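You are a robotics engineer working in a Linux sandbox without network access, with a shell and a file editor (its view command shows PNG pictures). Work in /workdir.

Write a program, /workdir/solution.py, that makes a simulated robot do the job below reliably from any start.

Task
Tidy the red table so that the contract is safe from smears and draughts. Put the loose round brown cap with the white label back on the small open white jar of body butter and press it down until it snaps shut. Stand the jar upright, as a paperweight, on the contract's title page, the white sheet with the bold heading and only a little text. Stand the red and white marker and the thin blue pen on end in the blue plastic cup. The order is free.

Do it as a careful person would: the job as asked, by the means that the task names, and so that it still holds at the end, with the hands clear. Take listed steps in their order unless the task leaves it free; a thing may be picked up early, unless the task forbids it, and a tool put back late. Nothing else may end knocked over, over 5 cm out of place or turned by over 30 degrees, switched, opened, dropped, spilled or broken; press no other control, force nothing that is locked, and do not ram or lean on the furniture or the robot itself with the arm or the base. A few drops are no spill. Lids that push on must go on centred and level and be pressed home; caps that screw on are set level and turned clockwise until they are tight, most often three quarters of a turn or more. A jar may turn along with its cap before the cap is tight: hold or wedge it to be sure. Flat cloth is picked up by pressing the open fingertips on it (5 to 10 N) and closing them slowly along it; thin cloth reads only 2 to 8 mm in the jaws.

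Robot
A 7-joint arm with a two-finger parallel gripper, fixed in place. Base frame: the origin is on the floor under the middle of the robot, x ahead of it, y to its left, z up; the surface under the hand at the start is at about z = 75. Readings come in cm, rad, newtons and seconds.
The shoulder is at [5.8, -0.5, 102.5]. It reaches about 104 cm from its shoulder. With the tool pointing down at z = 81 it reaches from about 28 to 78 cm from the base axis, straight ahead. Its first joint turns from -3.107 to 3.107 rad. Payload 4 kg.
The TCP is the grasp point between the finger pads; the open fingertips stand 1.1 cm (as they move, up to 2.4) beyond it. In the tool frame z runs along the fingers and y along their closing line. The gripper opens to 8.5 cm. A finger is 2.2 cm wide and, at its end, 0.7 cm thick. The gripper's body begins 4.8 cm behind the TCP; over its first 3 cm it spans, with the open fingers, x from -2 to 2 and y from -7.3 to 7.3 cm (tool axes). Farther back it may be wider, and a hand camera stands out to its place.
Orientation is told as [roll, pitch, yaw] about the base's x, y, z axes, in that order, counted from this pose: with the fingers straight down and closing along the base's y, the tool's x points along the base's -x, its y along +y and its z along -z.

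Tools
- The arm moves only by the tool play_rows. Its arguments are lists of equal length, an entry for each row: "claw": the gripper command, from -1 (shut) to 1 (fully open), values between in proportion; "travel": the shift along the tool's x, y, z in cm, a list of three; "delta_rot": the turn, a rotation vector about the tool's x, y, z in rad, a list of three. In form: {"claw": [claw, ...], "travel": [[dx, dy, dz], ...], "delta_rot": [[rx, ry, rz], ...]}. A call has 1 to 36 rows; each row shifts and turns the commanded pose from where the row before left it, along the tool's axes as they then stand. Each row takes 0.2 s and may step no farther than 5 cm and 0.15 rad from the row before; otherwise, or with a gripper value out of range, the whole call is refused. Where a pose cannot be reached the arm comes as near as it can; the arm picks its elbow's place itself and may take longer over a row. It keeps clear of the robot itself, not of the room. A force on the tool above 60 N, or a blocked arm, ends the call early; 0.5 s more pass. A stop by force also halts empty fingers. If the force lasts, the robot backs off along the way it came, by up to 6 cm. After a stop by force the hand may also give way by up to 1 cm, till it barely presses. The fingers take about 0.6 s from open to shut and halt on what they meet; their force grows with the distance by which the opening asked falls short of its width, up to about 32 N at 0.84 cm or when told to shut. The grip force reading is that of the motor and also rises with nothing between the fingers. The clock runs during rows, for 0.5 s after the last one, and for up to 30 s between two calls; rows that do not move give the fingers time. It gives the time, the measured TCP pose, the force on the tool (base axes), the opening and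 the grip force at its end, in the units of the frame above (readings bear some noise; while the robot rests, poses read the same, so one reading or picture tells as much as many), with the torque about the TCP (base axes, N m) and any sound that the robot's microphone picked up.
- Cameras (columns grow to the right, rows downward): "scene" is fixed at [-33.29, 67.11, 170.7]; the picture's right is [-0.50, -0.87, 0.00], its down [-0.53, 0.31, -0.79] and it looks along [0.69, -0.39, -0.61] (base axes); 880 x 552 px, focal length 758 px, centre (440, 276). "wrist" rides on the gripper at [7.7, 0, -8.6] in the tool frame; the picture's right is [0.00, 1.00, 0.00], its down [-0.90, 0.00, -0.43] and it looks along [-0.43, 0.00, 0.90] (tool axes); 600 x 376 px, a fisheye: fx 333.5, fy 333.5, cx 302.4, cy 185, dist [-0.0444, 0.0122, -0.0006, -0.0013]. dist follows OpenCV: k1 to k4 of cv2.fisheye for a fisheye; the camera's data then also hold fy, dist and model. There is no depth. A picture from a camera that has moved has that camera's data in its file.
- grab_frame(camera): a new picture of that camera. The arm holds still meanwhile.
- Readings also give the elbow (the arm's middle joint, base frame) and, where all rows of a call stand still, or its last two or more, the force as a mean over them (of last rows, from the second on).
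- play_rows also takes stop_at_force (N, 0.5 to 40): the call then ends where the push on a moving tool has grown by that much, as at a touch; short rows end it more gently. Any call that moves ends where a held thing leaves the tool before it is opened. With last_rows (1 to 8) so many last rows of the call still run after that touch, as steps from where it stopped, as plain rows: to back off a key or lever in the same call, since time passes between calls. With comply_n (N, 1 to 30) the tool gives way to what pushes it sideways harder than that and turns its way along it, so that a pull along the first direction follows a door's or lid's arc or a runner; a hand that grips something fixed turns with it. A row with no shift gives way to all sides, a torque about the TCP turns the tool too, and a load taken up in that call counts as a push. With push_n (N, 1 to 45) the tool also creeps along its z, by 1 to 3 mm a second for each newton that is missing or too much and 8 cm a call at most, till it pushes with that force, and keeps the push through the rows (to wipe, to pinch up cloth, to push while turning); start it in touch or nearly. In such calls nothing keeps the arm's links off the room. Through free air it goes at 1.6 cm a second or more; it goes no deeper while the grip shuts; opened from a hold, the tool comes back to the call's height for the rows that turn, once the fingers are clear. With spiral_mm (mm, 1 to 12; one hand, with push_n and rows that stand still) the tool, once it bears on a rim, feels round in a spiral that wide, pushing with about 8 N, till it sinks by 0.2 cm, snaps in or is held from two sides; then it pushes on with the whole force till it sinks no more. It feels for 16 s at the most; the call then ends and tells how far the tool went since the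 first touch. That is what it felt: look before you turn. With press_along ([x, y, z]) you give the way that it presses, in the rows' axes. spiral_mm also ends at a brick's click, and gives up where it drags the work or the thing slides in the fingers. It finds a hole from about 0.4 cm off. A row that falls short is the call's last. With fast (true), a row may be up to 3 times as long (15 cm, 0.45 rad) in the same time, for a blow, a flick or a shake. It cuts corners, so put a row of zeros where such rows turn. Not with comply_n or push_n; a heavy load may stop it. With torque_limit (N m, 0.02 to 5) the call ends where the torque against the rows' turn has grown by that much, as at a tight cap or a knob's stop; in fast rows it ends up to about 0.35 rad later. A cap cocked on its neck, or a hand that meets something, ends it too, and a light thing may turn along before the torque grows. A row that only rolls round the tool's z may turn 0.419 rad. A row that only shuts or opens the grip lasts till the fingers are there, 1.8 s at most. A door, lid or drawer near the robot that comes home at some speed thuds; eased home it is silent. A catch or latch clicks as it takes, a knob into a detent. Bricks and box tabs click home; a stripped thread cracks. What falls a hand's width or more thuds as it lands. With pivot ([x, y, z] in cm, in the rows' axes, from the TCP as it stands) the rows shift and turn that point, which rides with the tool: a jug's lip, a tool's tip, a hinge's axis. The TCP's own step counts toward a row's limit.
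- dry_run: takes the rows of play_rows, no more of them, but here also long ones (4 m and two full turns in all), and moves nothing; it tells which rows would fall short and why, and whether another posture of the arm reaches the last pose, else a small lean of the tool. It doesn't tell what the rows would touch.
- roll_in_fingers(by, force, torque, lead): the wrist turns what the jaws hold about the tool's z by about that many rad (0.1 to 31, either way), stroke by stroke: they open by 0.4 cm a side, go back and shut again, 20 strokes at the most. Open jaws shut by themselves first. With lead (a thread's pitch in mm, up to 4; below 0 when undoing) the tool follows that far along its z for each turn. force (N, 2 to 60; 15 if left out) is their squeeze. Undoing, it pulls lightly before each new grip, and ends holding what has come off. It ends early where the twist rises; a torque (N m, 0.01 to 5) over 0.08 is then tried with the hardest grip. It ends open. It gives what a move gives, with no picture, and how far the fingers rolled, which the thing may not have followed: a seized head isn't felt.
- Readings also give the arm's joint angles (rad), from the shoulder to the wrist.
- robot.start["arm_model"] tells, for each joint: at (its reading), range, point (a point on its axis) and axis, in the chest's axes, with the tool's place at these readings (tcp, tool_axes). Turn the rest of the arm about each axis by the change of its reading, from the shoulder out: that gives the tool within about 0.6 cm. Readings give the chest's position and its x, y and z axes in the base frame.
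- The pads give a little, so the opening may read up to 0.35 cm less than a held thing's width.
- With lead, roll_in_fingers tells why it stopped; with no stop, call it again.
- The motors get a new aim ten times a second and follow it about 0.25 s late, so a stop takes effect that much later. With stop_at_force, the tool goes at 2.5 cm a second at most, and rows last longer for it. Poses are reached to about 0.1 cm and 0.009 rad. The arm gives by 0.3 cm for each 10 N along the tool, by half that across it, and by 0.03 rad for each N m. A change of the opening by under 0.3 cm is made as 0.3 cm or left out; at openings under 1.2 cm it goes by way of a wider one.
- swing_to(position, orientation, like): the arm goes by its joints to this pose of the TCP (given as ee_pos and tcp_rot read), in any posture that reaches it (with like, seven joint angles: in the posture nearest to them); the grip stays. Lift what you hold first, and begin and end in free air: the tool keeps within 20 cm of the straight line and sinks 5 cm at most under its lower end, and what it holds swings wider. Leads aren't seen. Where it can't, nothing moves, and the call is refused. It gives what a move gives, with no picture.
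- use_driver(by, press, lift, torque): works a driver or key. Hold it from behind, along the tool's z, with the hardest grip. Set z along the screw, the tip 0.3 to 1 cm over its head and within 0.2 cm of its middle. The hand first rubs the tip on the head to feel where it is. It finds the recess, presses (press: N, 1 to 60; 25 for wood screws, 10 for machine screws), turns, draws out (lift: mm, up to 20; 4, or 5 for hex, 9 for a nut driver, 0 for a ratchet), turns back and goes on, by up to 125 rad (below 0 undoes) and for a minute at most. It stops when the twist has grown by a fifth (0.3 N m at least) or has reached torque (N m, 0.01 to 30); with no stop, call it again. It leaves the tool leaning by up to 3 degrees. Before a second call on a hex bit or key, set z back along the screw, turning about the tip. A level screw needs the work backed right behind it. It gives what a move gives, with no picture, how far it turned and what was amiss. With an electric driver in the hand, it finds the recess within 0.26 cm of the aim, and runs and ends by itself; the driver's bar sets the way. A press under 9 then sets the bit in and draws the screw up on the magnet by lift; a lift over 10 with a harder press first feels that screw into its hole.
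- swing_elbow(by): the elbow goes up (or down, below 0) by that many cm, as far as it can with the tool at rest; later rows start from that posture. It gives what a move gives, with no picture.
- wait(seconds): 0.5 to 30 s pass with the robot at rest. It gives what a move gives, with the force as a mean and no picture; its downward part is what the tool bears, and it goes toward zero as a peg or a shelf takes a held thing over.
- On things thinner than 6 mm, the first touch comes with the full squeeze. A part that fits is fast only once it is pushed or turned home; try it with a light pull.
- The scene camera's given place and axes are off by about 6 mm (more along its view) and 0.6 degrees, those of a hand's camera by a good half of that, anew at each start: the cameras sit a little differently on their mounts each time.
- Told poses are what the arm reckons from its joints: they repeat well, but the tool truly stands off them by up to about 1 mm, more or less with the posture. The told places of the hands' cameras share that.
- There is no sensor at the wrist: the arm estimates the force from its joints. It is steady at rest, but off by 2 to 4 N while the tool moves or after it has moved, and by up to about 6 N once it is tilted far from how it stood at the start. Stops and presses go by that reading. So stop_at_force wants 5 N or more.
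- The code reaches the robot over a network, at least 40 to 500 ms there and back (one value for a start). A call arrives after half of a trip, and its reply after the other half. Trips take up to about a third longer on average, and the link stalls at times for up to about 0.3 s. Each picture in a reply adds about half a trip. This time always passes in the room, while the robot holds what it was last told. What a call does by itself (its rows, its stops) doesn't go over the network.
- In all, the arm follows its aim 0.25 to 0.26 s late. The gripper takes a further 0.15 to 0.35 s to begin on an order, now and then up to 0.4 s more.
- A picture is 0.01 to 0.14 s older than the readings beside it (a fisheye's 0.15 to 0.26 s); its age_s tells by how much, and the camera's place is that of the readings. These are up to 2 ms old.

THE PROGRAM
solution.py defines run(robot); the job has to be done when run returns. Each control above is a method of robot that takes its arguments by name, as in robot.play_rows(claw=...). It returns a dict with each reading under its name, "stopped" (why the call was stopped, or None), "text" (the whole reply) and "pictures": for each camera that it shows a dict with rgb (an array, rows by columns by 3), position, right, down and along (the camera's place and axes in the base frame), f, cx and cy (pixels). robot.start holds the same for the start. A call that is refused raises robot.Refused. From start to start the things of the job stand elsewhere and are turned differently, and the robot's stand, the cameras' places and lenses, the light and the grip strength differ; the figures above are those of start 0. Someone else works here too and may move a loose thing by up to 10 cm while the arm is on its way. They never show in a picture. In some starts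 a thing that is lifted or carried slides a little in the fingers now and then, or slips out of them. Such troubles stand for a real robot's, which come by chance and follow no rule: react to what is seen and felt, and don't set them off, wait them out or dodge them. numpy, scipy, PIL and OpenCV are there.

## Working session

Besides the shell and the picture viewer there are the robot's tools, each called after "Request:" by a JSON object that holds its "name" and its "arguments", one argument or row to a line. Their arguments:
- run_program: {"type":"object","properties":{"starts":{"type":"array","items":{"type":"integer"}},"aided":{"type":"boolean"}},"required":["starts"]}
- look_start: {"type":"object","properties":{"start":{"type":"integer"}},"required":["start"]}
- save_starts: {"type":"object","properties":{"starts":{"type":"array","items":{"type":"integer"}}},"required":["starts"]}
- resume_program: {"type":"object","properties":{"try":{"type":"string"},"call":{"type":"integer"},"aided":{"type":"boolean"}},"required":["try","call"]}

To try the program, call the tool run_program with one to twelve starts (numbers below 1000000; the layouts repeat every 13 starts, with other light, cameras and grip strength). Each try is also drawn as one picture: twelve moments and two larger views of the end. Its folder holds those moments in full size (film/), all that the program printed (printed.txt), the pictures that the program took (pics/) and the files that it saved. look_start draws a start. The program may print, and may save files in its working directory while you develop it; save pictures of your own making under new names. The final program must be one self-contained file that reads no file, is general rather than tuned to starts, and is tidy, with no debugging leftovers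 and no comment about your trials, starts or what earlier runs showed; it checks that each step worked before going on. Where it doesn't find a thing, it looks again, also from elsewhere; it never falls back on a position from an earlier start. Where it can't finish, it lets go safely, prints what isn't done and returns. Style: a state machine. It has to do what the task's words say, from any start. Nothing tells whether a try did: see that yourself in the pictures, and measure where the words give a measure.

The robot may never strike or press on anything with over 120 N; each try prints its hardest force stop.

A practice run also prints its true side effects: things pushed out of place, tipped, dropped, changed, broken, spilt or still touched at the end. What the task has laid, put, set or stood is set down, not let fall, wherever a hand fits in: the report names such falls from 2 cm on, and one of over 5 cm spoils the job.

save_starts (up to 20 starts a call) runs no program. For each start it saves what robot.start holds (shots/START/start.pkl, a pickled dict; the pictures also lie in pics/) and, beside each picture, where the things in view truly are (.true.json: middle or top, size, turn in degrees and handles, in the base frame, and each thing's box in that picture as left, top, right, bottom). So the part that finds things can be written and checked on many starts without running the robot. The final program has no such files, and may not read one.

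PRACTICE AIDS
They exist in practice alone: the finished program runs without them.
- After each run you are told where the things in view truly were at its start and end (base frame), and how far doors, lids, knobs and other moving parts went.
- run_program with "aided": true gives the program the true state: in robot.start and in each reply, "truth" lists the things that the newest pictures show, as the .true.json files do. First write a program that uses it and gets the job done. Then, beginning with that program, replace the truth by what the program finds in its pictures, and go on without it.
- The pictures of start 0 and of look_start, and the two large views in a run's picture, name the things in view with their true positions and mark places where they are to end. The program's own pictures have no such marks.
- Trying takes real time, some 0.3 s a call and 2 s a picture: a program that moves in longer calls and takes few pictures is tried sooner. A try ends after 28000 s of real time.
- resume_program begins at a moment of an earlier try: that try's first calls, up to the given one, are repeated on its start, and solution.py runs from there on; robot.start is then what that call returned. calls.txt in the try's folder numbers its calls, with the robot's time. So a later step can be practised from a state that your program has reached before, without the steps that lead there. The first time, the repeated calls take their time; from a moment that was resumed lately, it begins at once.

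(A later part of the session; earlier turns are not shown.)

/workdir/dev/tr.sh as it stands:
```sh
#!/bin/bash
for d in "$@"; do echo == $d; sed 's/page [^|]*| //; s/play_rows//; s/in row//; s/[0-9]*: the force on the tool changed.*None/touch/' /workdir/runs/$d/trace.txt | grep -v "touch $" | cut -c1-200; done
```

Request:
{"name": "run_program", "arguments": {
  "starts": [130,131,132,133,134,135,136,137,138,139,140,142],
  "aided": true
}}

```text
start 130: the program ran to its end; ended at 481 s after 282 calls; force stops 0; side effects: none; picture: runs/025_start130/film.png
truly, at the start (base frame, cm): body butter jar middle [51.4, 16.7, 77.5], turned 169.0 degrees; title contract sheet middle [60.2, 53.5, 75.1], its own corners [[57.9, 35.5, 75.1], [76.4, 45.3, 75.1], [62.5, 71.5, 75.1], [44.0, 61.7, 75.0]], 100% lying open; marker pen middle [65.0, -2.8, 75.9], turned -74.0 degrees; cup blue top [67.1, 12.2, 75.9], turned -47.0 degrees; pen middle [55.5, -7.9, 75.4], turned 101.0 degrees; mirror middle [45.8, 36.8, 76.1], turned 22.0 degrees; jar cap middle [47.0, -1.0, 75.5], turned 0.0 degrees; plastic cup middle [67.1, 12.2, 78.8], turned -47.0 degrees
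truly, at the end (base frame, cm): body butter jar middle [60.9, 53.6, 77.5], turned -176.0 degrees; title contract sheet middle [60.2, 53.5, 75.1], its own corners [[57.9, 35.5, 75.1], [76.4, 45.3, 75.1], [62.5, 71.5, 75.1], [44.0, 61.7, 75.0]], 100% lying open; marker pen middle [69.1, 13.4, 82.6], turned -142.0 degrees; cup blue top [67.0, 12.0, 75.9], turned -46.0 degrees; pen middle [67.7, 9.2, 83.6], turned 109.0 degrees; plastic cup middle [67.0, 12.0, 78.8], turned -46.0 degrees; wrapped toilet roll middle [83.0, 5.0, 79.9], turned -15.0 degrees; mirror middle [45.8, 36.8, 76.1], turned 22.0 degrees; tissue strip middle [87.0, 31.5, 75.0], its own corners [[72.2, 26.1, 75.0], [102.2, 27.1, 75.0], [101.8, 36.9, 75.0], [71.8, 35.9, 75.0]], 100% lying open; wrapped toilet roll middle [95.0, 19.0, 79.9], turned -40.0 degrees; jar cap middle [60.9, 53.6, 79.9], turned 30.0 degrees; wrapped toilet roll middle [95.0, 7.0, 79.9], turned -65.0 degrees; middle contract sheet middle [60.6, 53.7, 75.1], its own corners [[57.1, 35.9, 75.1], [76.2, 44.4, 75.1], [64.2, 71.5, 75.0], [45.0, 63.0, 75.0]], 100% lying open; last contract sheet middle [61.2, 54.0, 75.0], its own corners [[60.5, 35.8, 75.0], [78.1, 47.3, 75.0], [61.9, 72.2, 75.0], [44.3, 60.7, 75.0]], 100% lying open; plain toilet roll middle [70.0, -19.0, 79.9], turned -150.0 degrees
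truly, parts that move: roll wrapper turntable turns from 0 (shut) to 360 (open) degrees: 0 at the start, 0 to 0 on the way, 0 at the end
end 282 480.6 cpu 43

start 131: the program ran to its end; ended at 774 s after 410 calls; force stops 0; side effects: none; picture: runs/025_start131/film.png
truly, at the start (base frame, cm): body butter jar middle [70.0, 19.7, 77.5], turned -165.0 degrees; title contract sheet middle [65.2, 53.5, 75.1], its own corners [[62.9, 35.5, 75.1], [81.4, 45.3, 75.1], [67.5, 71.5, 75.1], [49.0, 61.7, 75.0]], 100% lying open; marker pen middle [72.4, -2.0, 75.9], turned 81.0 degrees; pen middle [58.8, -12.8, 75.4], turned 14.0 degrees; jar cap middle [52.0, -1.0, 75.5], turned 0.0 degrees; plastic cup middle [61.7, -0.7, 78.8], turned 6.0 degrees
truly, at the end (base frame, cm): body butter jar middle [66.5, 53.5, 77.5], turned -121.0 degrees; title contract sheet middle [65.2, 53.5, 75.1], its own corners [[62.9, 35.5, 75.1], [81.4, 45.3, 75.1], [67.5, 71.5, 75.1], [49.0, 61.7, 75.0]], 100% lying open; marker pen middle [61.0, 0.3, 82.6], turned 70.0 degrees; pen middle [61.4, -3.2, 82.1], turned 71.0 degrees; plastic cup middle [61.9, -0.9, 78.8], turned 7.0 degrees; wrapped toilet roll middle [88.0, 5.0, 79.9], turned -15.0 degrees; plain toilet roll middle [75.0, -19.0, 79.9], turned -150.0 degrees; mirror middle [50.8, 36.8, 76.1], turned 22.0 degrees; plain toilet roll middle [87.0, -19.5, 79.9], turned -80.0 degrees
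truly, parts that move: roll wrapper turntable turns from 0 (shut) to 360 (open) degrees: 0 at the start, 0 to 0 on the way, 0 at the end
LAY_PEN: the arm was stopped or lost its load on the way
STAND_PEN: the thing slipped out of the fingers
end 410 773.1 cpu 59

start 132: the program ran to its end; ended at 551 s after 341 calls; force stops 0; side effects: none; picture: runs/025_start132/film.png
truly, at the start (base frame, cm): body butter jar middle [58.8, 6.7, 77.5], turned -154.0 degrees; title contract sheet middle [65.2, 48.5, 75.1], its own corners [[62.9, 30.5, 75.1], [81.4, 40.3, 75.1], [67.5, 66.5, 75.1], [49.0, 56.7, 75.0]], 100% lying open; marker pen middle [75.6, -6.0, 75.9], turned -99.0 degrees; cup blue top [82.1, 17.4, 75.9], turned -6.0 degrees; pen middle [56.0, -41.5, 75.4], turned 37.0 degrees; jar cap middle [52.0, -6.0, 75.5], turned 0.0 degrees; mirror middle [50.8, 31.8, 76.1], turned 22.0 degrees
truly, at the end (base frame, cm): body butter jar middle [65.7, 48.2, 77.5], turned -110.0 degrees; title contract sheet middle [65.2, 48.5, 75.1], its own corners [[62.9, 30.5, 75.1], [81.4, 40.3, 75.1], [67.5, 66.5, 75.1], [49.0, 56.7, 75.0]], 100% lying open; marker pen middle [82.8, 19.7, 82.6], turned -103.0 degrees; cup blue top [82.2, 17.3, 75.9], turned -5.0 degrees; pen middle [83.6, 14.7, 83.6], turned 121.0 degrees; plastic cup middle [82.2, 17.3, 78.8], turned -5.0 degrees; tissue strip middle [92.0, 26.5, 75.0], its own corners [[77.2, 21.1, 75.0], [107.2, 22.1, 75.0], [106.8, 31.9, 75.0], [76.8, 30.9, 75.0]], 100% lying open; wrapped toilet roll middle [100.0, 14.0, 79.9], turned -40.0 degrees; jar cap middle [65.7, 48.2, 79.9], turned 44.0 degrees; wrapped toilet roll middle [88.0, 0.0, 79.9], turned -15.0 degrees; mirror middle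 [50.8, 31.8, 76.1], turned 22.0 degrees; middle contract sheet middle [65.6, 48.7, 75.1], its own corners [[62.1, 30.9, 75.1], [81.2, 39.4, 75.1], [69.2, 66.5, 75.0], [50.0, 58.0, 75.0]], 100% lying open; last contract sheet middle [66.2, 49.0, 75.0], its own corners [[65.5, 30.8, 75.0], [83.1, 42.3, 75.0], [66.9, 67.2, 75.0], [49.3, 55.7, 75.0]], 100% lying open; wrapped toilet roll middle [100.0, 2.0, 79.9], turned -65.0 degrees
truly, parts that move: roll wrapper turntable turns from 0 (shut) to 360 (open) degrees: 0 at the start, 0 to 0 on the way, 0 at the end; roll wrapper crank turns from 0 (shut) to 360 (open) degrees: 0 at the start, 0 to 0 on the way, 0 at the end
end 341 550.5 cpu 48

start 133: the program ran to its end; ended at 514 s after 286 calls; force stops 0; side effects: none; picture: runs/025_start133/film.png
truly, at the start (base frame, cm): body butter jar middle [40.0, 11.9, 77.5], turned 136.0 degrees; title contract sheet middle [60.2, 48.5, 75.1], its own corners [[57.9, 30.5, 75.1], [76.4, 40.3, 75.1], [62.5, 66.5, 75.1], [44.0, 56.7, 75.0]], 100% lying open; marker pen middle [61.3, -6.5, 75.9], turned 1.0 degrees; pen middle [53.5, -40.1, 75.4], turned -9.0 degrees; jar cap middle [47.0, -6.0, 75.5], turned 0.0 degrees; plastic cup middle [61.9, 3.3, 78.8], turned -150.0 degrees; mirror middle [45.8, 31.8, 76.1], turned 22.0 degrees; plain toilet roll middle [70.0, -24.0, 79.9], turned -150.0 degrees; wrapped toilet roll middle [83.0, 0.0, 79.9], turned -15.0 degrees
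truly, at the end (base frame, cm): body butter jar middle [61.5, 48.4, 77.5], turned 75.0 degrees; title contract sheet middle [60.2, 48.5, 75.1], its own corners [[57.9, 30.5, 75.1], [76.4, 40.3, 75.1], [62.5, 66.5, 75.1], [44.0, 56.7, 75.0]], 100% lying open; marker pen middle [64.1, 3.6, 82.7], turned -152.0 degrees; cup blue top [61.8, 3.0, 75.9], turned -146.0 degrees; pen middle [61.9, 0.1, 83.6], turned 90.0 degrees; plastic cup middle [61.8, 3.0, 78.8], turned -146.0 degrees; wrapped toilet roll middle [83.0, 0.0, 79.9], turned -15.0 degrees; mirror middle [45.8, 31.8, 76.1], turned 22.0 degrees; tissue strip middle [87.0, 26.5, 75.0], its own corners [[72.2, 21.1, 75.0], [102.2, 22.1, 75.0], [101.8, 31.9, 75.0], [71.8, 30.9, 75.0]], 100% lying open; plain toilet roll middle [70.0, -24.0, 79.9], turned -150.0 degrees; wrapped toilet roll middle [95.0, 14.0, 79.9], turned -40.0 degrees; jar cap middle [61.5, 48.4, 79.9], turned 29.0 degrees; wrapped toilet roll middle [95.0, 2.0, 79.9], turned -65.0 degrees
truly, parts that move: roll wrapper turntable turns from 0 (shut) to 360 (open) degrees: 0 at the start, 0 to 0 on the way, 0 at the end
end 286 513.7 cpu 42

start 134: the program ran to its end; ended at 627 s after 399 calls; force stops 0; side effects: none; picture: runs/025_start134/film.png
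truly, at the start (base frame, cm): body butter jar middle [66.6, 22.7, 77.5], turned 86.0 degrees; title contract sheet middle [60.2, 58.5, 75.1], its own corners [[57.9, 40.5, 75.1], [76.4, 50.3, 75.1], [62.5, 76.5, 75.1], [44.0, 66.7, 75.0]], 100% lying open; marker pen middle [68.3, 10.0, 75.9], turned -76.0 degrees; pen middle [41.2, -17.2, 75.4], turned -68.0 degrees; mirror middle [45.8, 41.8, 76.1], turned 22.0 degrees; plastic cup middle [57.5, 8.6, 78.8], turned -72.0 degrees; jar cap middle [47.0, 4.0, 75.5], turned 0.0 degrees
truly, at the end (base frame, cm): body butter jar middle [61.2, 58.8, 77.5], turned 116.0 degrees; title contract sheet middle [60.2, 58.5, 75.1], its own corners [[57.9, 40.5, 75.1], [76.4, 50.3, 75.1], [62.5, 76.5, 75.1], [44.0, 66.7, 75.0]], 100% lying open; marker pen middle [57.1, 10.5, 82.6], turned 55.0 degrees; pen middle [60.0, 7.0, 83.6], turned 151.0 degrees; plastic cup middle [57.6, 8.6, 78.8], turned -72.0 degrees; mirror middle [45.8, 41.8, 76.1], turned 22.0 degrees; wrapped toilet roll middle [83.0, 10.0, 79.9], turned -15.0 degrees; plain toilet roll middle [70.0, -14.0, 79.9], turned -150.0 degrees
truly, parts that move: roll wrapper turntable turns from 0 (shut) to 360 (open) degrees: 0 at the start, 0 to 0 on the way, 0 at the end; roll wrapper crank turns from 0 (shut) to 360 (open) degrees: 0 at the start, 0 to 0 on the way, 0 at the end
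STAND_PEN: the thing slipped out of the fingers
end 399 626.4 cpu 56

start 135: the program ran to its end; ended at 846 s after 507 calls; force stops 0; side effects: none; picture: runs/025_start135/film.png
truly, at the start (base frame, cm): body butter jar middle [59.5, -1.0, 77.5], turned 111.0 degrees; title contract sheet middle [55.2, 53.5, 75.1], its own corners [[52.9, 35.5, 75.1], [71.4, 45.3, 75.1], [57.5, 71.5, 75.1], [39.0, 61.7, 75.0]], 100% lying open; marker pen middle [74.7, -7.6, 75.9], turned 4.0 degrees; cup blue top [60.8, 20.0, 75.9], turned 75.0 degrees; pen middle [44.7, -37.0, 75.4], turned -84.0 degrees; mirror middle [40.8, 36.8, 76.1], turned 22.0 degrees; plastic cup middle [60.8, 20.0, 78.8], turned 75.0 degrees; middle contract sheet middle [55.6, 53.7, 75.1], its own corners [[52.0, 35.9, 75.1], [71.2, 44.4, 75.1], [59.2, 71.5, 75.0], [40.0, 63.0, 75.0]], 100% lying open; jar cap middle [42.0, -1.0, 75.5], turned 0.0 degrees; last contract sheet middle [56.2, 54.0, 75.0], its own corners [[55.5, 35.8, 75.0], [73.1, 47.3, 75.0], [56.9, 72.2, 75.0], [39.3, 60.7, 75.0]], 100% lying open
truly, at the end (base frame, cm): body butter jar middle [55.9, 54.0, 77.5], turned 156.0 degrees; title contract sheet middle [55.2, 53.5, 75.1], its own corners [[52.9, 35.5, 75.1], [71.4, 45.3, 75.1], [57.5, 71.5, 75.1], [39.0, 61.7, 75.0]], 100% lying open; marker pen middle [60.4, 22.5, 82.6], turned -88.0 degrees; cup blue top [61.0, 19.9, 75.9], turned 74.0 degrees; pen middle [63.4, 18.3, 83.6], turned 149.0 degrees; plastic cup middle [61.0, 19.9, 78.8], turned 74.0 degrees; mirror middle [40.8, 36.8, 76.1], turned 22.0 degrees; jar cap middle [55.9, 54.0, 79.9], turned 64.0 degrees; middle contract sheet middle [55.6, 53.7, 75.1], its own corners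 [[52.0, 35.9, 75.1], [71.2, 44.4, 75.1], [59.2, 71.5, 75.0], [40.0, 63.0, 75.0]], 100% lying open; tissue strip middle [82.0, 31.5, 75.0], its own corners [[67.2, 26.1, 75.0], [97.2, 27.1, 75.0], [96.8, 36.9, 75.0], [66.8, 35.9, 75.0]], 100% lying open; wrapped toilet roll middle [78.0, 5.0, 79.9], turned -15.0 degrees; last contract sheet middle [56.2, 54.0, 75.0], its own corners [[55.5, 35.8, 75.0], [73.1, 47.3, 75.0], [56.9, 72.2, 75.0], [39.3, 60.7, 75.0]], 100% lying open; wrapped toilet roll middle [90.0, 19.0, 79.9], turned -40.0 degrees
truly, parts that move: roll wrapper turntable turns from 0 (shut) to 360 (open) degrees: 0 at the start, 0 to 0 on the way, 0 at the end
FIT_CAP: the thing slipped out of the fingers
STAND_PEN: the thing slipped out of the fingers
STAND_PEN: the thing slipped out of the fingers
end 507 845.6 cpu 75

start 136: the program ran to its end; ended at 632 s after 340 calls; force stops 0; side effects: none; picture: runs/025_start136/film.png
truly, at the start (base frame, cm): body butter jar middle [52.4, -5.1, 77.5], turned 14.0 degrees; title contract sheet middle [55.2, 53.5, 75.1], its own corners [[52.9, 35.5, 75.1], [71.4, 45.3, 75.1], [57.5, 71.5, 75.1], [39.0, 61.7, 75.0]], 100% lying open; marker pen middle [58.4, 5.1, 75.9], turned -145.0 degrees; cup blue top [71.1, 25.7, 75.9], turned 27.0 degrees; pen middle [50.4, -35.5, 75.4], turned -44.0 degrees; plain toilet roll middle [64.0, -31.0, 79.9], turned 0.0 degrees; plain toilet roll middle [65.0, -19.0, 79.9], turned -150.0 degrees; jar cap middle [42.0, -1.0, 75.5], turned 0.0 degrees; plain toilet roll middle [76.0, -32.0, 79.9], turned 70.0 degrees; plain toilet roll middle [77.0, -19.5, 79.9], turned -80.0 degrees; roll wrapper turntable middle [74.0, -54.0, 80.7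], turned to 0.0 degrees (shut 0.0, open 360.0); plain toilet roll middle [89.0, -31.0, 79.9], turned 140.0 degrees
truly, at the end (base frame, cm): body butter jar middle [55.8, 53.3, 77.5], turned 89.0 degrees; title contract sheet middle [55.2, 53.5, 75.1], its own corners [[52.9, 35.5, 75.1], [71.4, 45.3, 75.1], [57.5, 71.5, 75.1], [39.0, 61.7, 75.0]], 100% lying open; marker pen middle [71.6, 27.7, 81.9], turned -84.0 degrees; cup blue top [71.1, 25.9, 75.9], turned 24.0 degrees; pen middle [69.5, 23.8, 82.1], turned 65.0 degrees; plastic cup middle [71.1, 25.9, 78.8], turned 24.0 degrees; tissue strip middle [82.0, 31.5, 75.0], its own corners [[67.2, 26.1, 75.0], [97.2, 27.1, 75.0], [96.8, 36.9, 75.0], [66.8, 35.9, 75.0]], 100% lying open; jar cap middle [55.8, 53.3, 79.9], turned 76.0 degrees; middle contract sheet middle [55.6, 53.7, 75.1], its own corners [[52.0, 35.9, 75.1], [71.2, 44.4, 75.1], [59.2, 71.5, 75.0], [40.0, 63.0, 75.0]], 100% lying open; last contract sheet middle [56.2, 54.0, 75.0], its own corners [[55.5, 35.8, 75.0], [73.1, 47.3, 75.0], [56.9, 72.2, 75.0], [39.3, 60.7, 75.0]], 100% lying open; wrapped toilet roll middle [90.0, 19.0, 79.9], turned -40.0 degrees; mirror middle [40.8, 36.8, 76.1], turned 22.0 degrees; wrapped toilet roll middle [78.0, 5.0, 79.9], turned -15.0 degrees; wrapped toilet roll middle [90.0, 7.0, 79.9], turned -65.0 degrees
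truly, parts that move: roll wrapper turntable turns from 0 (shut) to 360 (open) degrees: 0 at the start, 0 to 0 on the way, 0 at the end
STAND_PEN: the thing slipped out of the fingers
end 340 631.7 cpu 49

start 137: the program ran to its end; ended at 489 s after 285 calls; force stops 0; side effects: none; picture: runs/025_start137/film.png
truly, at the start (base frame, cm): body butter jar middle [49.9, 6.2, 77.5], turned -132.0 degrees; title contract sheet middle [55.2, 48.5, 75.1], its own corners [[52.9, 30.5, 75.1], [71.4, 40.3, 75.1], [57.5, 66.5, 75.1], [39.0, 56.7, 75.0]], 100% lying open; marker pen middle [62.9, -6.8, 75.9], turned 54.0 degrees; pen middle [34.9, -28.7, 75.4], turned 18.0 degrees; jar cap middle [42.0, -6.0, 75.5], turned 0.0 degrees; wrapped toilet roll middle [78.0, 0.0, 79.9], turned -15.0 degrees; plain toilet roll middle [65.0, -24.0, 79.9], turned -150.0 degrees; plastic cup middle [76.3, 19.2, 78.8], turned -49.0 degrees; plain toilet roll middle [77.0, -24.5, 79.9], turned -80.0 degrees; mirror middle [40.8, 31.8, 76.1], turned 22.0 degrees; wrapped toilet roll middle [90.0, 2.0, 79.9], turned -65.0 degrees; wrapped toilet roll middle [90.0, 14.0, 79.9], turned -40.0 degrees; wrapped toilet roll middle [90.0, -10.0, 79.9], turned -90.0 degrees; plain toilet roll middle [64.0, -36.0, 79.9], turned 0.0 degrees
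truly, at the end (base frame, cm): body butter jar middle [55.1, 48.3, 77.5], turned -147.0 degrees; title contract sheet middle [55.2, 48.5, 75.1], its own corners [[52.9, 30.5, 75.1], [71.4, 40.3, 75.1], [57.5, 66.5, 75.1], [39.0, 56.7, 75.0]], 100% lying open; marker pen middle [77.4, 20.7, 81.9], turned -101.0 degrees; pen middle [76.2, 21.5, 82.3], turned -107.0 degrees; plastic cup middle [76.2, 19.1, 78.8], turned -47.0 degrees; tissue strip middle [82.0, 26.5, 75.0], its own corners [[67.2, 21.1, 75.0], [97.2, 22.1, 75.0], [96.8, 31.9, 75.0], [66.8, 30.9, 75.0]], 100% lying open; wrapped toilet roll middle [90.0, 14.0, 79.9], turned -40.0 degrees; wrapped toilet roll middle [78.0, 0.0, 79.9], turned -15.0 degrees; jar cap middle [55.1, 48.3, 79.9], turned 15.0 degrees; wrapped toilet roll middle [90.0, 2.0, 79.9], turned -65.0 degrees; last contract sheet middle [56.2, 49.0, 75.0], its own corners [[55.5, 30.8, 75.1], [73.1, 42.3, 75.0], [56.9, 67.2, 75.0], [39.3, 55.7, 75.0]], 100% lying open; middle contract sheet middle [55.6, 48.7, 75.1], its own corners [[52.0, 30.9, 75.1], [71.2, 39.4, 75.1], [59.2, 66.5, 75.0], [40.0, 58.0, 75.0]], 100% lying open; mirror middle [40.8, 31.8, 76.1], turned 22.0 degrees
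truly, parts that move: roll wrapper turntable turns from 0 (shut) to 360 (open) degrees: 0 at the start, 0 to 0 on the way, 0 at the end
end 285 489.0 cpu 41

start 138: the program ran to its end; ended at 677 s after 404 calls; force stops 0; side effects: none; picture: runs/025_start138/film.png
truly, at the start (base frame, cm): body butter jar middle [56.7, 17.9, 77.5], turned -70.0 degrees; title contract sheet middle [60.2, 53.5, 75.1], its own corners [[57.9, 35.5, 75.1], [76.4, 45.3, 75.1], [62.5, 71.5, 75.1], [44.0, 61.7, 75.0]], 100% lying open; marker pen middle [62.4, 4.9, 75.9], turned -18.0 degrees; cup blue top [69.8, 30.9, 75.9], turned 99.0 degrees; pen middle [47.8, -38.3, 75.4], turned -41.0 degrees; mirror middle [45.8, 36.8, 76.1], turned 22.0 degrees; jar cap middle [47.0, -1.0, 75.5], turned 0.0 degrees; plastic cup middle [69.8, 30.9, 78.8], turned 99.0 degrees
truly, at the end (base frame, cm): body butter jar middle [61.2, 53.5, 77.5], turned -40.0 degrees; title contract sheet middle [60.2, 53.5, 75.1], its own corners [[57.9, 35.5, 75.1], [76.4, 45.3, 75.1], [62.5, 71.5, 75.1], [44.0, 61.7, 75.0]], 100% lying open; marker pen middle [72.1, 30.8, 82.7], turned -175.0 degrees; cup blue top [69.8, 30.9, 75.9], turned 98.0 degrees; pen middle [68.2, 33.3, 83.7], turned -54.0 degrees; plastic cup middle [69.8, 30.9, 78.8], turned 98.0 degrees; jar cap middle [61.2, 53.5, 79.9], turned 45.0 degrees; mirror middle [45.8, 36.8, 76.1], turned 22.0 degrees; middle contract sheet middle [60.6, 53.7, 75.1], its own corners [[57.0, 35.9, 75.1], [76.2, 44.4, 75.1], [64.2, 71.5, 75.0], [45.0, 63.0, 75.0]], 100% lying open; last contract sheet middle [61.2, 54.0, 75.0], its own corners [[60.5, 35.8, 75.0], [78.1, 47.3, 75.0], [61.9, 72.2, 75.0], [44.3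, 60.7, 75.0]], 100% lying open; tissue strip middle [87.0, 31.5, 75.0], its own corners [[72.2, 26.1, 75.0], [102.2, 27.1, 75.0], [101.8, 36.9, 75.0], [71.8, 35.9, 75.0]], 100% lying open; wrapped toilet roll middle [95.0, 19.0, 79.9], turned -40.0 degrees; wrapped toilet roll middle [83.0, 5.0, 79.9], turned -15.0 degrees
truly, parts that move: roll wrapper turntable turns from 0 (shut) to 360 (open) degrees: 0 at the start, 0 to 0 on the way, 0 at the end
TAKE_PEN: the thing slipped out of the fingers
STAND_PEN: the thing slipped out of the fingers
end 404 676.5 cpu 58

start 139: the program ran to its end; ended at 629 s after 348 calls; force stops 0; side effects: none; picture: runs/025_start139/film.png
truly, at the start (base frame, cm): body butter jar middle [49.1, 13.5, 77.5], turned -35.0 degrees; title contract sheet middle [60.2, 53.5, 75.1], its own corners [[57.9, 35.5, 75.1], [76.4, 45.3, 75.1], [62.5, 71.5, 75.1], [44.0, 61.7, 75.0]], 100% lying open; marker pen middle [70.5, -1.3, 75.9], turned -110.0 degrees; cup blue top [67.7, 15.5, 75.9], turned -12.0 degrees; pen middle [60.0, -37.8, 75.4], turned -102.0 degrees; plain toilet roll middle [69.0, -31.0, 79.9], turned 0.0 degrees; plain toilet roll middle [70.0, -19.0, 79.9], turned -150.0 degrees; jar cap middle [47.0, -1.0, 75.5], turned 0.0 degrees; plain toilet roll middle [81.0, -32.0, 79.9], turned 70.0 degrees; plain toilet roll middle [82.0, -19.5, 79.9], turned -80.0 degrees
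truly, at the end (base frame, cm): body butter jar middle [60.9, 53.4, 77.5], turned -50.0 degrees; title contract sheet middle [60.2, 53.5, 75.1], its own corners [[57.9, 35.5, 75.1], [76.4, 45.3, 75.1], [62.5, 71.5, 75.1], [44.0, 61.7, 75.0]], 100% lying open; marker pen middle [69.6, 17.0, 82.7], turned -148.0 degrees; cup blue top [67.7, 15.5, 75.9], turned -12.0 degrees; pen middle [69.1, 12.9, 83.6], turned 120.0 degrees; plastic cup middle [67.7, 15.5, 78.8], turned -12.0 degrees; mirror middle [45.8, 36.8, 76.1], turned 22.0 degrees; wrapped toilet roll middle [83.0, 5.0, 79.9], turned -15.0 degrees; tissue strip middle [87.0, 31.5, 75.0], its own corners [[72.2, 26.1, 75.0], [102.2, 27.1, 75.0], [101.8, 36.9, 75.0], [71.8, 35.9, 75.0]], 100% lying open; jar cap middle [60.9, 53.4, 79.9], turned -1.0 degrees; wrapped toilet roll middle [95.0, 19.0, 79.9], turned -40.0 degrees; middle contract sheet middle [60.6, 53.7, 75.1], its own corners [[57.0, 35.9, 75.1], [76.2, 44.4, 75.1], [64.1, 71.5, 75.0], [45.0, 63.0, 75.0]], 100% lying open; last contract sheet middle [61.2, 54.0, 75.0], its own corners [[60.5, 35.8, 75.0], [78.1, 47.3, 75.0], [61.9, 72.2, 75.0], [44.3, 60.7, 75.0]], 100% lying open; wrapped toilet roll middle [95.0, 7.0, 79.9], turned -65.0 degrees
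truly, parts that move: roll wrapper turntable turns from 0 (shut) to 360 (open) degrees: 0 at the start, 0 to 0 on the way, 0 at the end; roll wrapper crank turns from 0 (shut) to 360 (open) degrees: 0 at the start, 0 to 0 on the way, 0 at the end
end 348 628.3 cpu 49

start 140: the program ran to its end; ended at 553 s after 342 calls; force stops 0; side effects: none; picture: runs/025_start140/film.png
truly, at the start (base frame, cm): body butter jar middle [34.8, 22.4, 77.5], turned -60.0 degrees; title contract sheet middle [55.2, 58.5, 75.1], its own corners [[52.9, 40.5, 75.1], [71.4, 50.3, 75.1], [57.5, 76.5, 75.1], [39.0, 66.7, 75.0]], 100% lying open; marker pen middle [61.5, 10.3, 75.9], turned 167.0 degrees; pen middle [45.8, -31.5, 75.4], turned -113.0 degrees; jar cap middle [42.0, 4.0, 75.5], turned 0.0 degrees; plastic cup middle [55.8, 19.5, 78.8], turned 155.0 degrees; plain toilet roll middle [65.0, -14.0, 79.9], turned -150.0 degrees; wrapped toilet roll middle [78.0, 10.0, 79.9], turned -15.0 degrees; mirror middle [40.8, 41.8, 76.1], turned 22.0 degrees
truly, at the end (base frame, cm): body butter jar middle [55.8, 58.4, 77.5], turned 30.0 degrees; title contract sheet middle [55.2, 58.5, 75.1], its own corners [[52.9, 40.5, 75.1], [71.4, 50.3, 75.1], [57.5, 76.5, 75.1], [39.0, 66.7, 75.0]], 100% lying open; marker pen middle [58.0, 18.4, 82.7], turned 151.0 degrees; cup blue top [55.8, 19.5, 75.9], turned 155.0 degrees; pen middle [56.4, 22.4, 83.6], turned -109.0 degrees; plastic cup middle [55.8, 19.5, 78.8], turned 155.0 degrees; mirror middle [40.8, 41.8, 76.1], turned 22.0 degrees; wrapped toilet roll middle [78.0, 10.0, 79.9], turned -15.0 degrees; jar cap middle [55.8, 58.4, 79.9], turned 156.0 degrees; middle contract sheet middle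 [55.6, 58.7, 75.1], its own corners [[52.0, 40.9, 75.1], [71.2, 49.4, 75.1], [59.2, 76.5, 75.0], [40.0, 68.0, 75.0]], 100% lying open; tissue strip middle [82.0, 36.5, 75.0], its own corners [[67.2, 31.1, 75.0], [97.2, 32.1, 75.0], [96.8, 41.9, 75.0], [66.8, 40.9, 75.0]], 100% lying open; last contract sheet middle [56.2, 59.0, 75.0], its own corners [[55.5, 40.8, 75.0], [73.1, 52.3, 75.0], [56.9, 77.2, 75.0], [39.3, 65.7, 75.0]], 100% lying open
truly, parts that move: roll wrapper turntable turns from 0 (shut) to 360 (open) degrees: 0 at the start, 0 to 0 on the way, 0 at the end; roll wrapper crank turns from 0 (shut) to 360 (open) degrees: 0 at the start, 0 to 0 on the way, 0 at the end
end 342 553.0 cpu 47

start 142: the program ran to its end; ended at 1138 s after 558 calls; force stops 0; side effects: cup blue was pushed out of place; picture: runs/025_start142/film.png
truly, at the start (base frame, cm): body butter jar middle [32.0, 3.0, 77.5], turned -6.0 degrees; title contract sheet middle [55.2, 53.5, 75.1], its own corners [[52.9, 35.5, 75.1], [71.4, 45.3, 75.1], [57.5, 71.5, 75.1], [39.0, 61.7, 75.0]], 100% lying open; marker pen middle [60.2, 0.4, 75.9], turned 97.0 degrees; pen middle [35.7, -19.3, 75.4], turned -90.0 degrees; jar cap middle [42.0, -1.0, 75.5], turned 0.0 degrees; plastic cup middle [58.2, 26.4, 78.8], turned 129.0 degrees; mirror middle [40.8, 36.8, 76.1], turned 22.0 degrees; wrapped toilet roll middle [78.0, 5.0, 79.9], turned -15.0 degrees; plain toilet roll middle [65.0, -19.0, 79.9], turned -150.0 degrees
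truly, at the end (base frame, cm): body butter jar middle [55.9, 53.5, 77.5], turned 158.0 degrees; title contract sheet middle [55.2, 53.5, 75.1], its own corners [[52.9, 35.5, 75.1], [71.4, 45.3, 75.1], [57.5, 71.5, 75.1], [39.0, 61.7, 75.0]], 100% lying open; marker pen middle [56.1, 29.2, 81.8], turned 107.0 degrees; cup blue top [55.8, 30.9, 75.9], turned 139.0 degrees; pen middle [58.8, 31.0, 83.6], turned 174.0 degrees; plastic cup middle [55.8, 30.9, 78.8], turned 139.0 degrees; mirror middle [40.8, 36.8, 76.1], turned 22.0 degrees; jar cap middle [55.9, 53.5, 79.9], turned -90.0 degrees; middle contract sheet middle [55.6, 53.7, 75.1], its own corners [[52.0, 35.9, 75.1], [71.2, 44.4, 75.1], [59.2, 71.5, 75.0], [40.0, 63.0, 75.0]], 100% lying open; last contract sheet middle [56.2, 54.0, 75.0], its own corners [[55.5, 35.8, 75.0], [73.1, 47.3, 75.0], [56.9, 72.2, 75.0], [39.3, 60.7, 75.0]], 100% lying open; tissue strip middle [82.0, 31.5, 75.0], its own corners [[67.2, 26.1, 75.0], [97.2, 27.1, 75.0], [96.8, 36.9, 75.0], [66.8, 35.9, 75.0]], 100% lying open
truly, parts that move: roll wrapper turntable turns from 0 (shut) to 360 (open) degrees: 0 at the start, 0 to 0 on the way, 0 at the end
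STAND_PEN: nothing was felt under the hand
end 558 1137.6 cpu 71
```

```bash
cd /workdir; ls; ls dev; bash dev/tr.sh 025_start142 | head -150
```

```text
dev
pics
runs
shots
solution.py
src
start0
base.py
build.sh
collect.py
cups.pkl
data.py
e1.py
ed.py
exp.py
held.pkl
mk.sh
mkheld.py
mont.py
mounts.pkl
sol.py
spy.py
t.py
t1.py
t_find.py
t_held.py
t_plan.py
t_stand.py
tr.sh
== 025_start142
stock 49 104.1 cup 1.18 [58.11 26.5 ] | open jar 0.89 [31.98  3.05] | cap 0.94 [42.02 -0.92] | marker 1.03 [60.16  0.42] | pen 1.06 [ 35.72 -19.08] -> TAKE_CAP cap
  grasp 60 cap w 7.2 g 41.5 z 76.70 lean 0.00 anchor [-0.05  0.    0.78] az -0 tilt 0.00 
   set_down 0.32
   call 69 163.3  [31.99, 3.04, 81.11] w 7.2 F [-0.7, 1.1, 13.9]  snap 
stock 108 229.1 shut jar 1.00 [32.12  2.98] | cup 1.18 [58.04 26.46] | marker 1.04 [60.09  0.49] | pen 1.07 [ 35.72 -19.2 ] -> TAKE_JAR jar
  grasp 119 jar w 7.16 g 41.9 z 79.91 lean 0.35 anchor [ 0.14  0.   -0.36] az -120 tilt 0.00 
   set_down -0.02
stock 163 358.7 shut jar 1.18 [55.82 53.38] | cup 1.17 [58.03 26.47] | marker 1.04 [60.09  0.49] | pen 1.08 [ 35.65 -19.15] -> TAKE_PEN marker
   set_down -0.03
  grasp 175 marker w 1.68 g 41.6 z 77.32 lean 0.00 anchor [-7.04  0.    1.51] az -81 tilt 0.00 MAKESHIFT
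   set_down 0.17
stock 219 467.4 shut jar 1.17 [55.82 53.38] | cup 1.18 [58.07 26.48] | marker 0.99 [60.32  0.12] | pen 1.07 [ 35.65 -19.13] -> TAKE_PEN marker
   set_down -0.00
  grasp 232 marker w 1.68 g 41.8 z 77.57 lean 0.30 anchor [-9.95  0.    4.89] az -21 tilt 0.00 
   held 0.00 [0. 0. 0.] 
      239  [59.29, 25.75, 94.82] [-0.209, 1.181, -2.026] w1.68 g41.8 F[1.3, -1.0, -0.4] [ 4.88  1.42 10.24] 
      241  [60.07, 26.24, 88.38] [-0.209, 1.181, -2.026] w1.68 g41.4 F[2.7, -0.4, -0.1] [-5.63  1.16  2.93] 
      242  [60.11, 26.17, 85.73] [-0.209, 1.18, -2.026] w1.68 g41.8 F[1.7, -0.3, -0.4] [-2.56  0.24  0.97] 
!! STAND_PEN: nothing was felt under the hand
   set_down 0.46
stock 290 610.6 shut jar 1.18 [55.75 53.31] | cup 1.17 [58.04 26.48] | marker 1.08 [63.92 -1.52] | pen 1.08 [ 35.65 -19.15] -> TAKE_PEN marker
   set_down -0.01
  grasp 316 marker w 1.68 g 42.2 z 77.54 lean 0.38 anchor [-8.51  0.    5.24] az 103 tilt 0.00 
   held 0.94 [0.03 0.   0.08] 
   set_down 0.11
stock 365 760.7 shut jar 1.18 [55.75 53.31] | cup 1.06 [57.94 26.45] | marker 0.68 lean 10 | pen 1.07 [ 35.65 -19.15] -> TAKE_PEN pen
   set_down 0.06
  grasp 379 pen w 0.76 g 42.2 z 77.69 lean 0.30 anchor [-11.7   0.    6. ] az 93 tilt 0.00 
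   held 0.00 [0. 0. 0.] 
   set_down 0.97
stock 430 892.0 shut jar 1.18 [55.75 53.38] | cup 1.05 [55.94 30.83] | marker 0.90 lean 29 | pen 0.95 [63.62 36.63] -> TAKE_PEN pen
   set_down -0.05
  grasp 442 pen w 0.72 g 41.3 z 77.43 lean 0.00 anchor [-9.14  0.    2.12] az 59 tilt 0.00 MAKESHIFT
   set_down 0.06
stock 491 1009.3 shut jar 1.17 [55.75 53.31] | cup 1.05 [55.64 30.97] | marker 0.87 lean 27 | pen 1.05 [49.91 18.12] -> TAKE_PEN pen
   set_down 0.03
   set_down 0.31
  grasp 508 pen w 0.76 g 41.5 z 77.67 lean 0.30 anchor [-11.8   -0.     6.04] az -13 tilt -0.07 
   held 0.88 [-0.01  0.   -0.04] 
   set_down -0.25
stock 558 1137.6 shut jar 1.17 [55.82 53.38] | cup 1.00 [55.66 30.99] | marker 0.89 lean 25 | pen 0.83 lean 10 -> FINISH pen
!! end 558 1137.6 cpu 71
```

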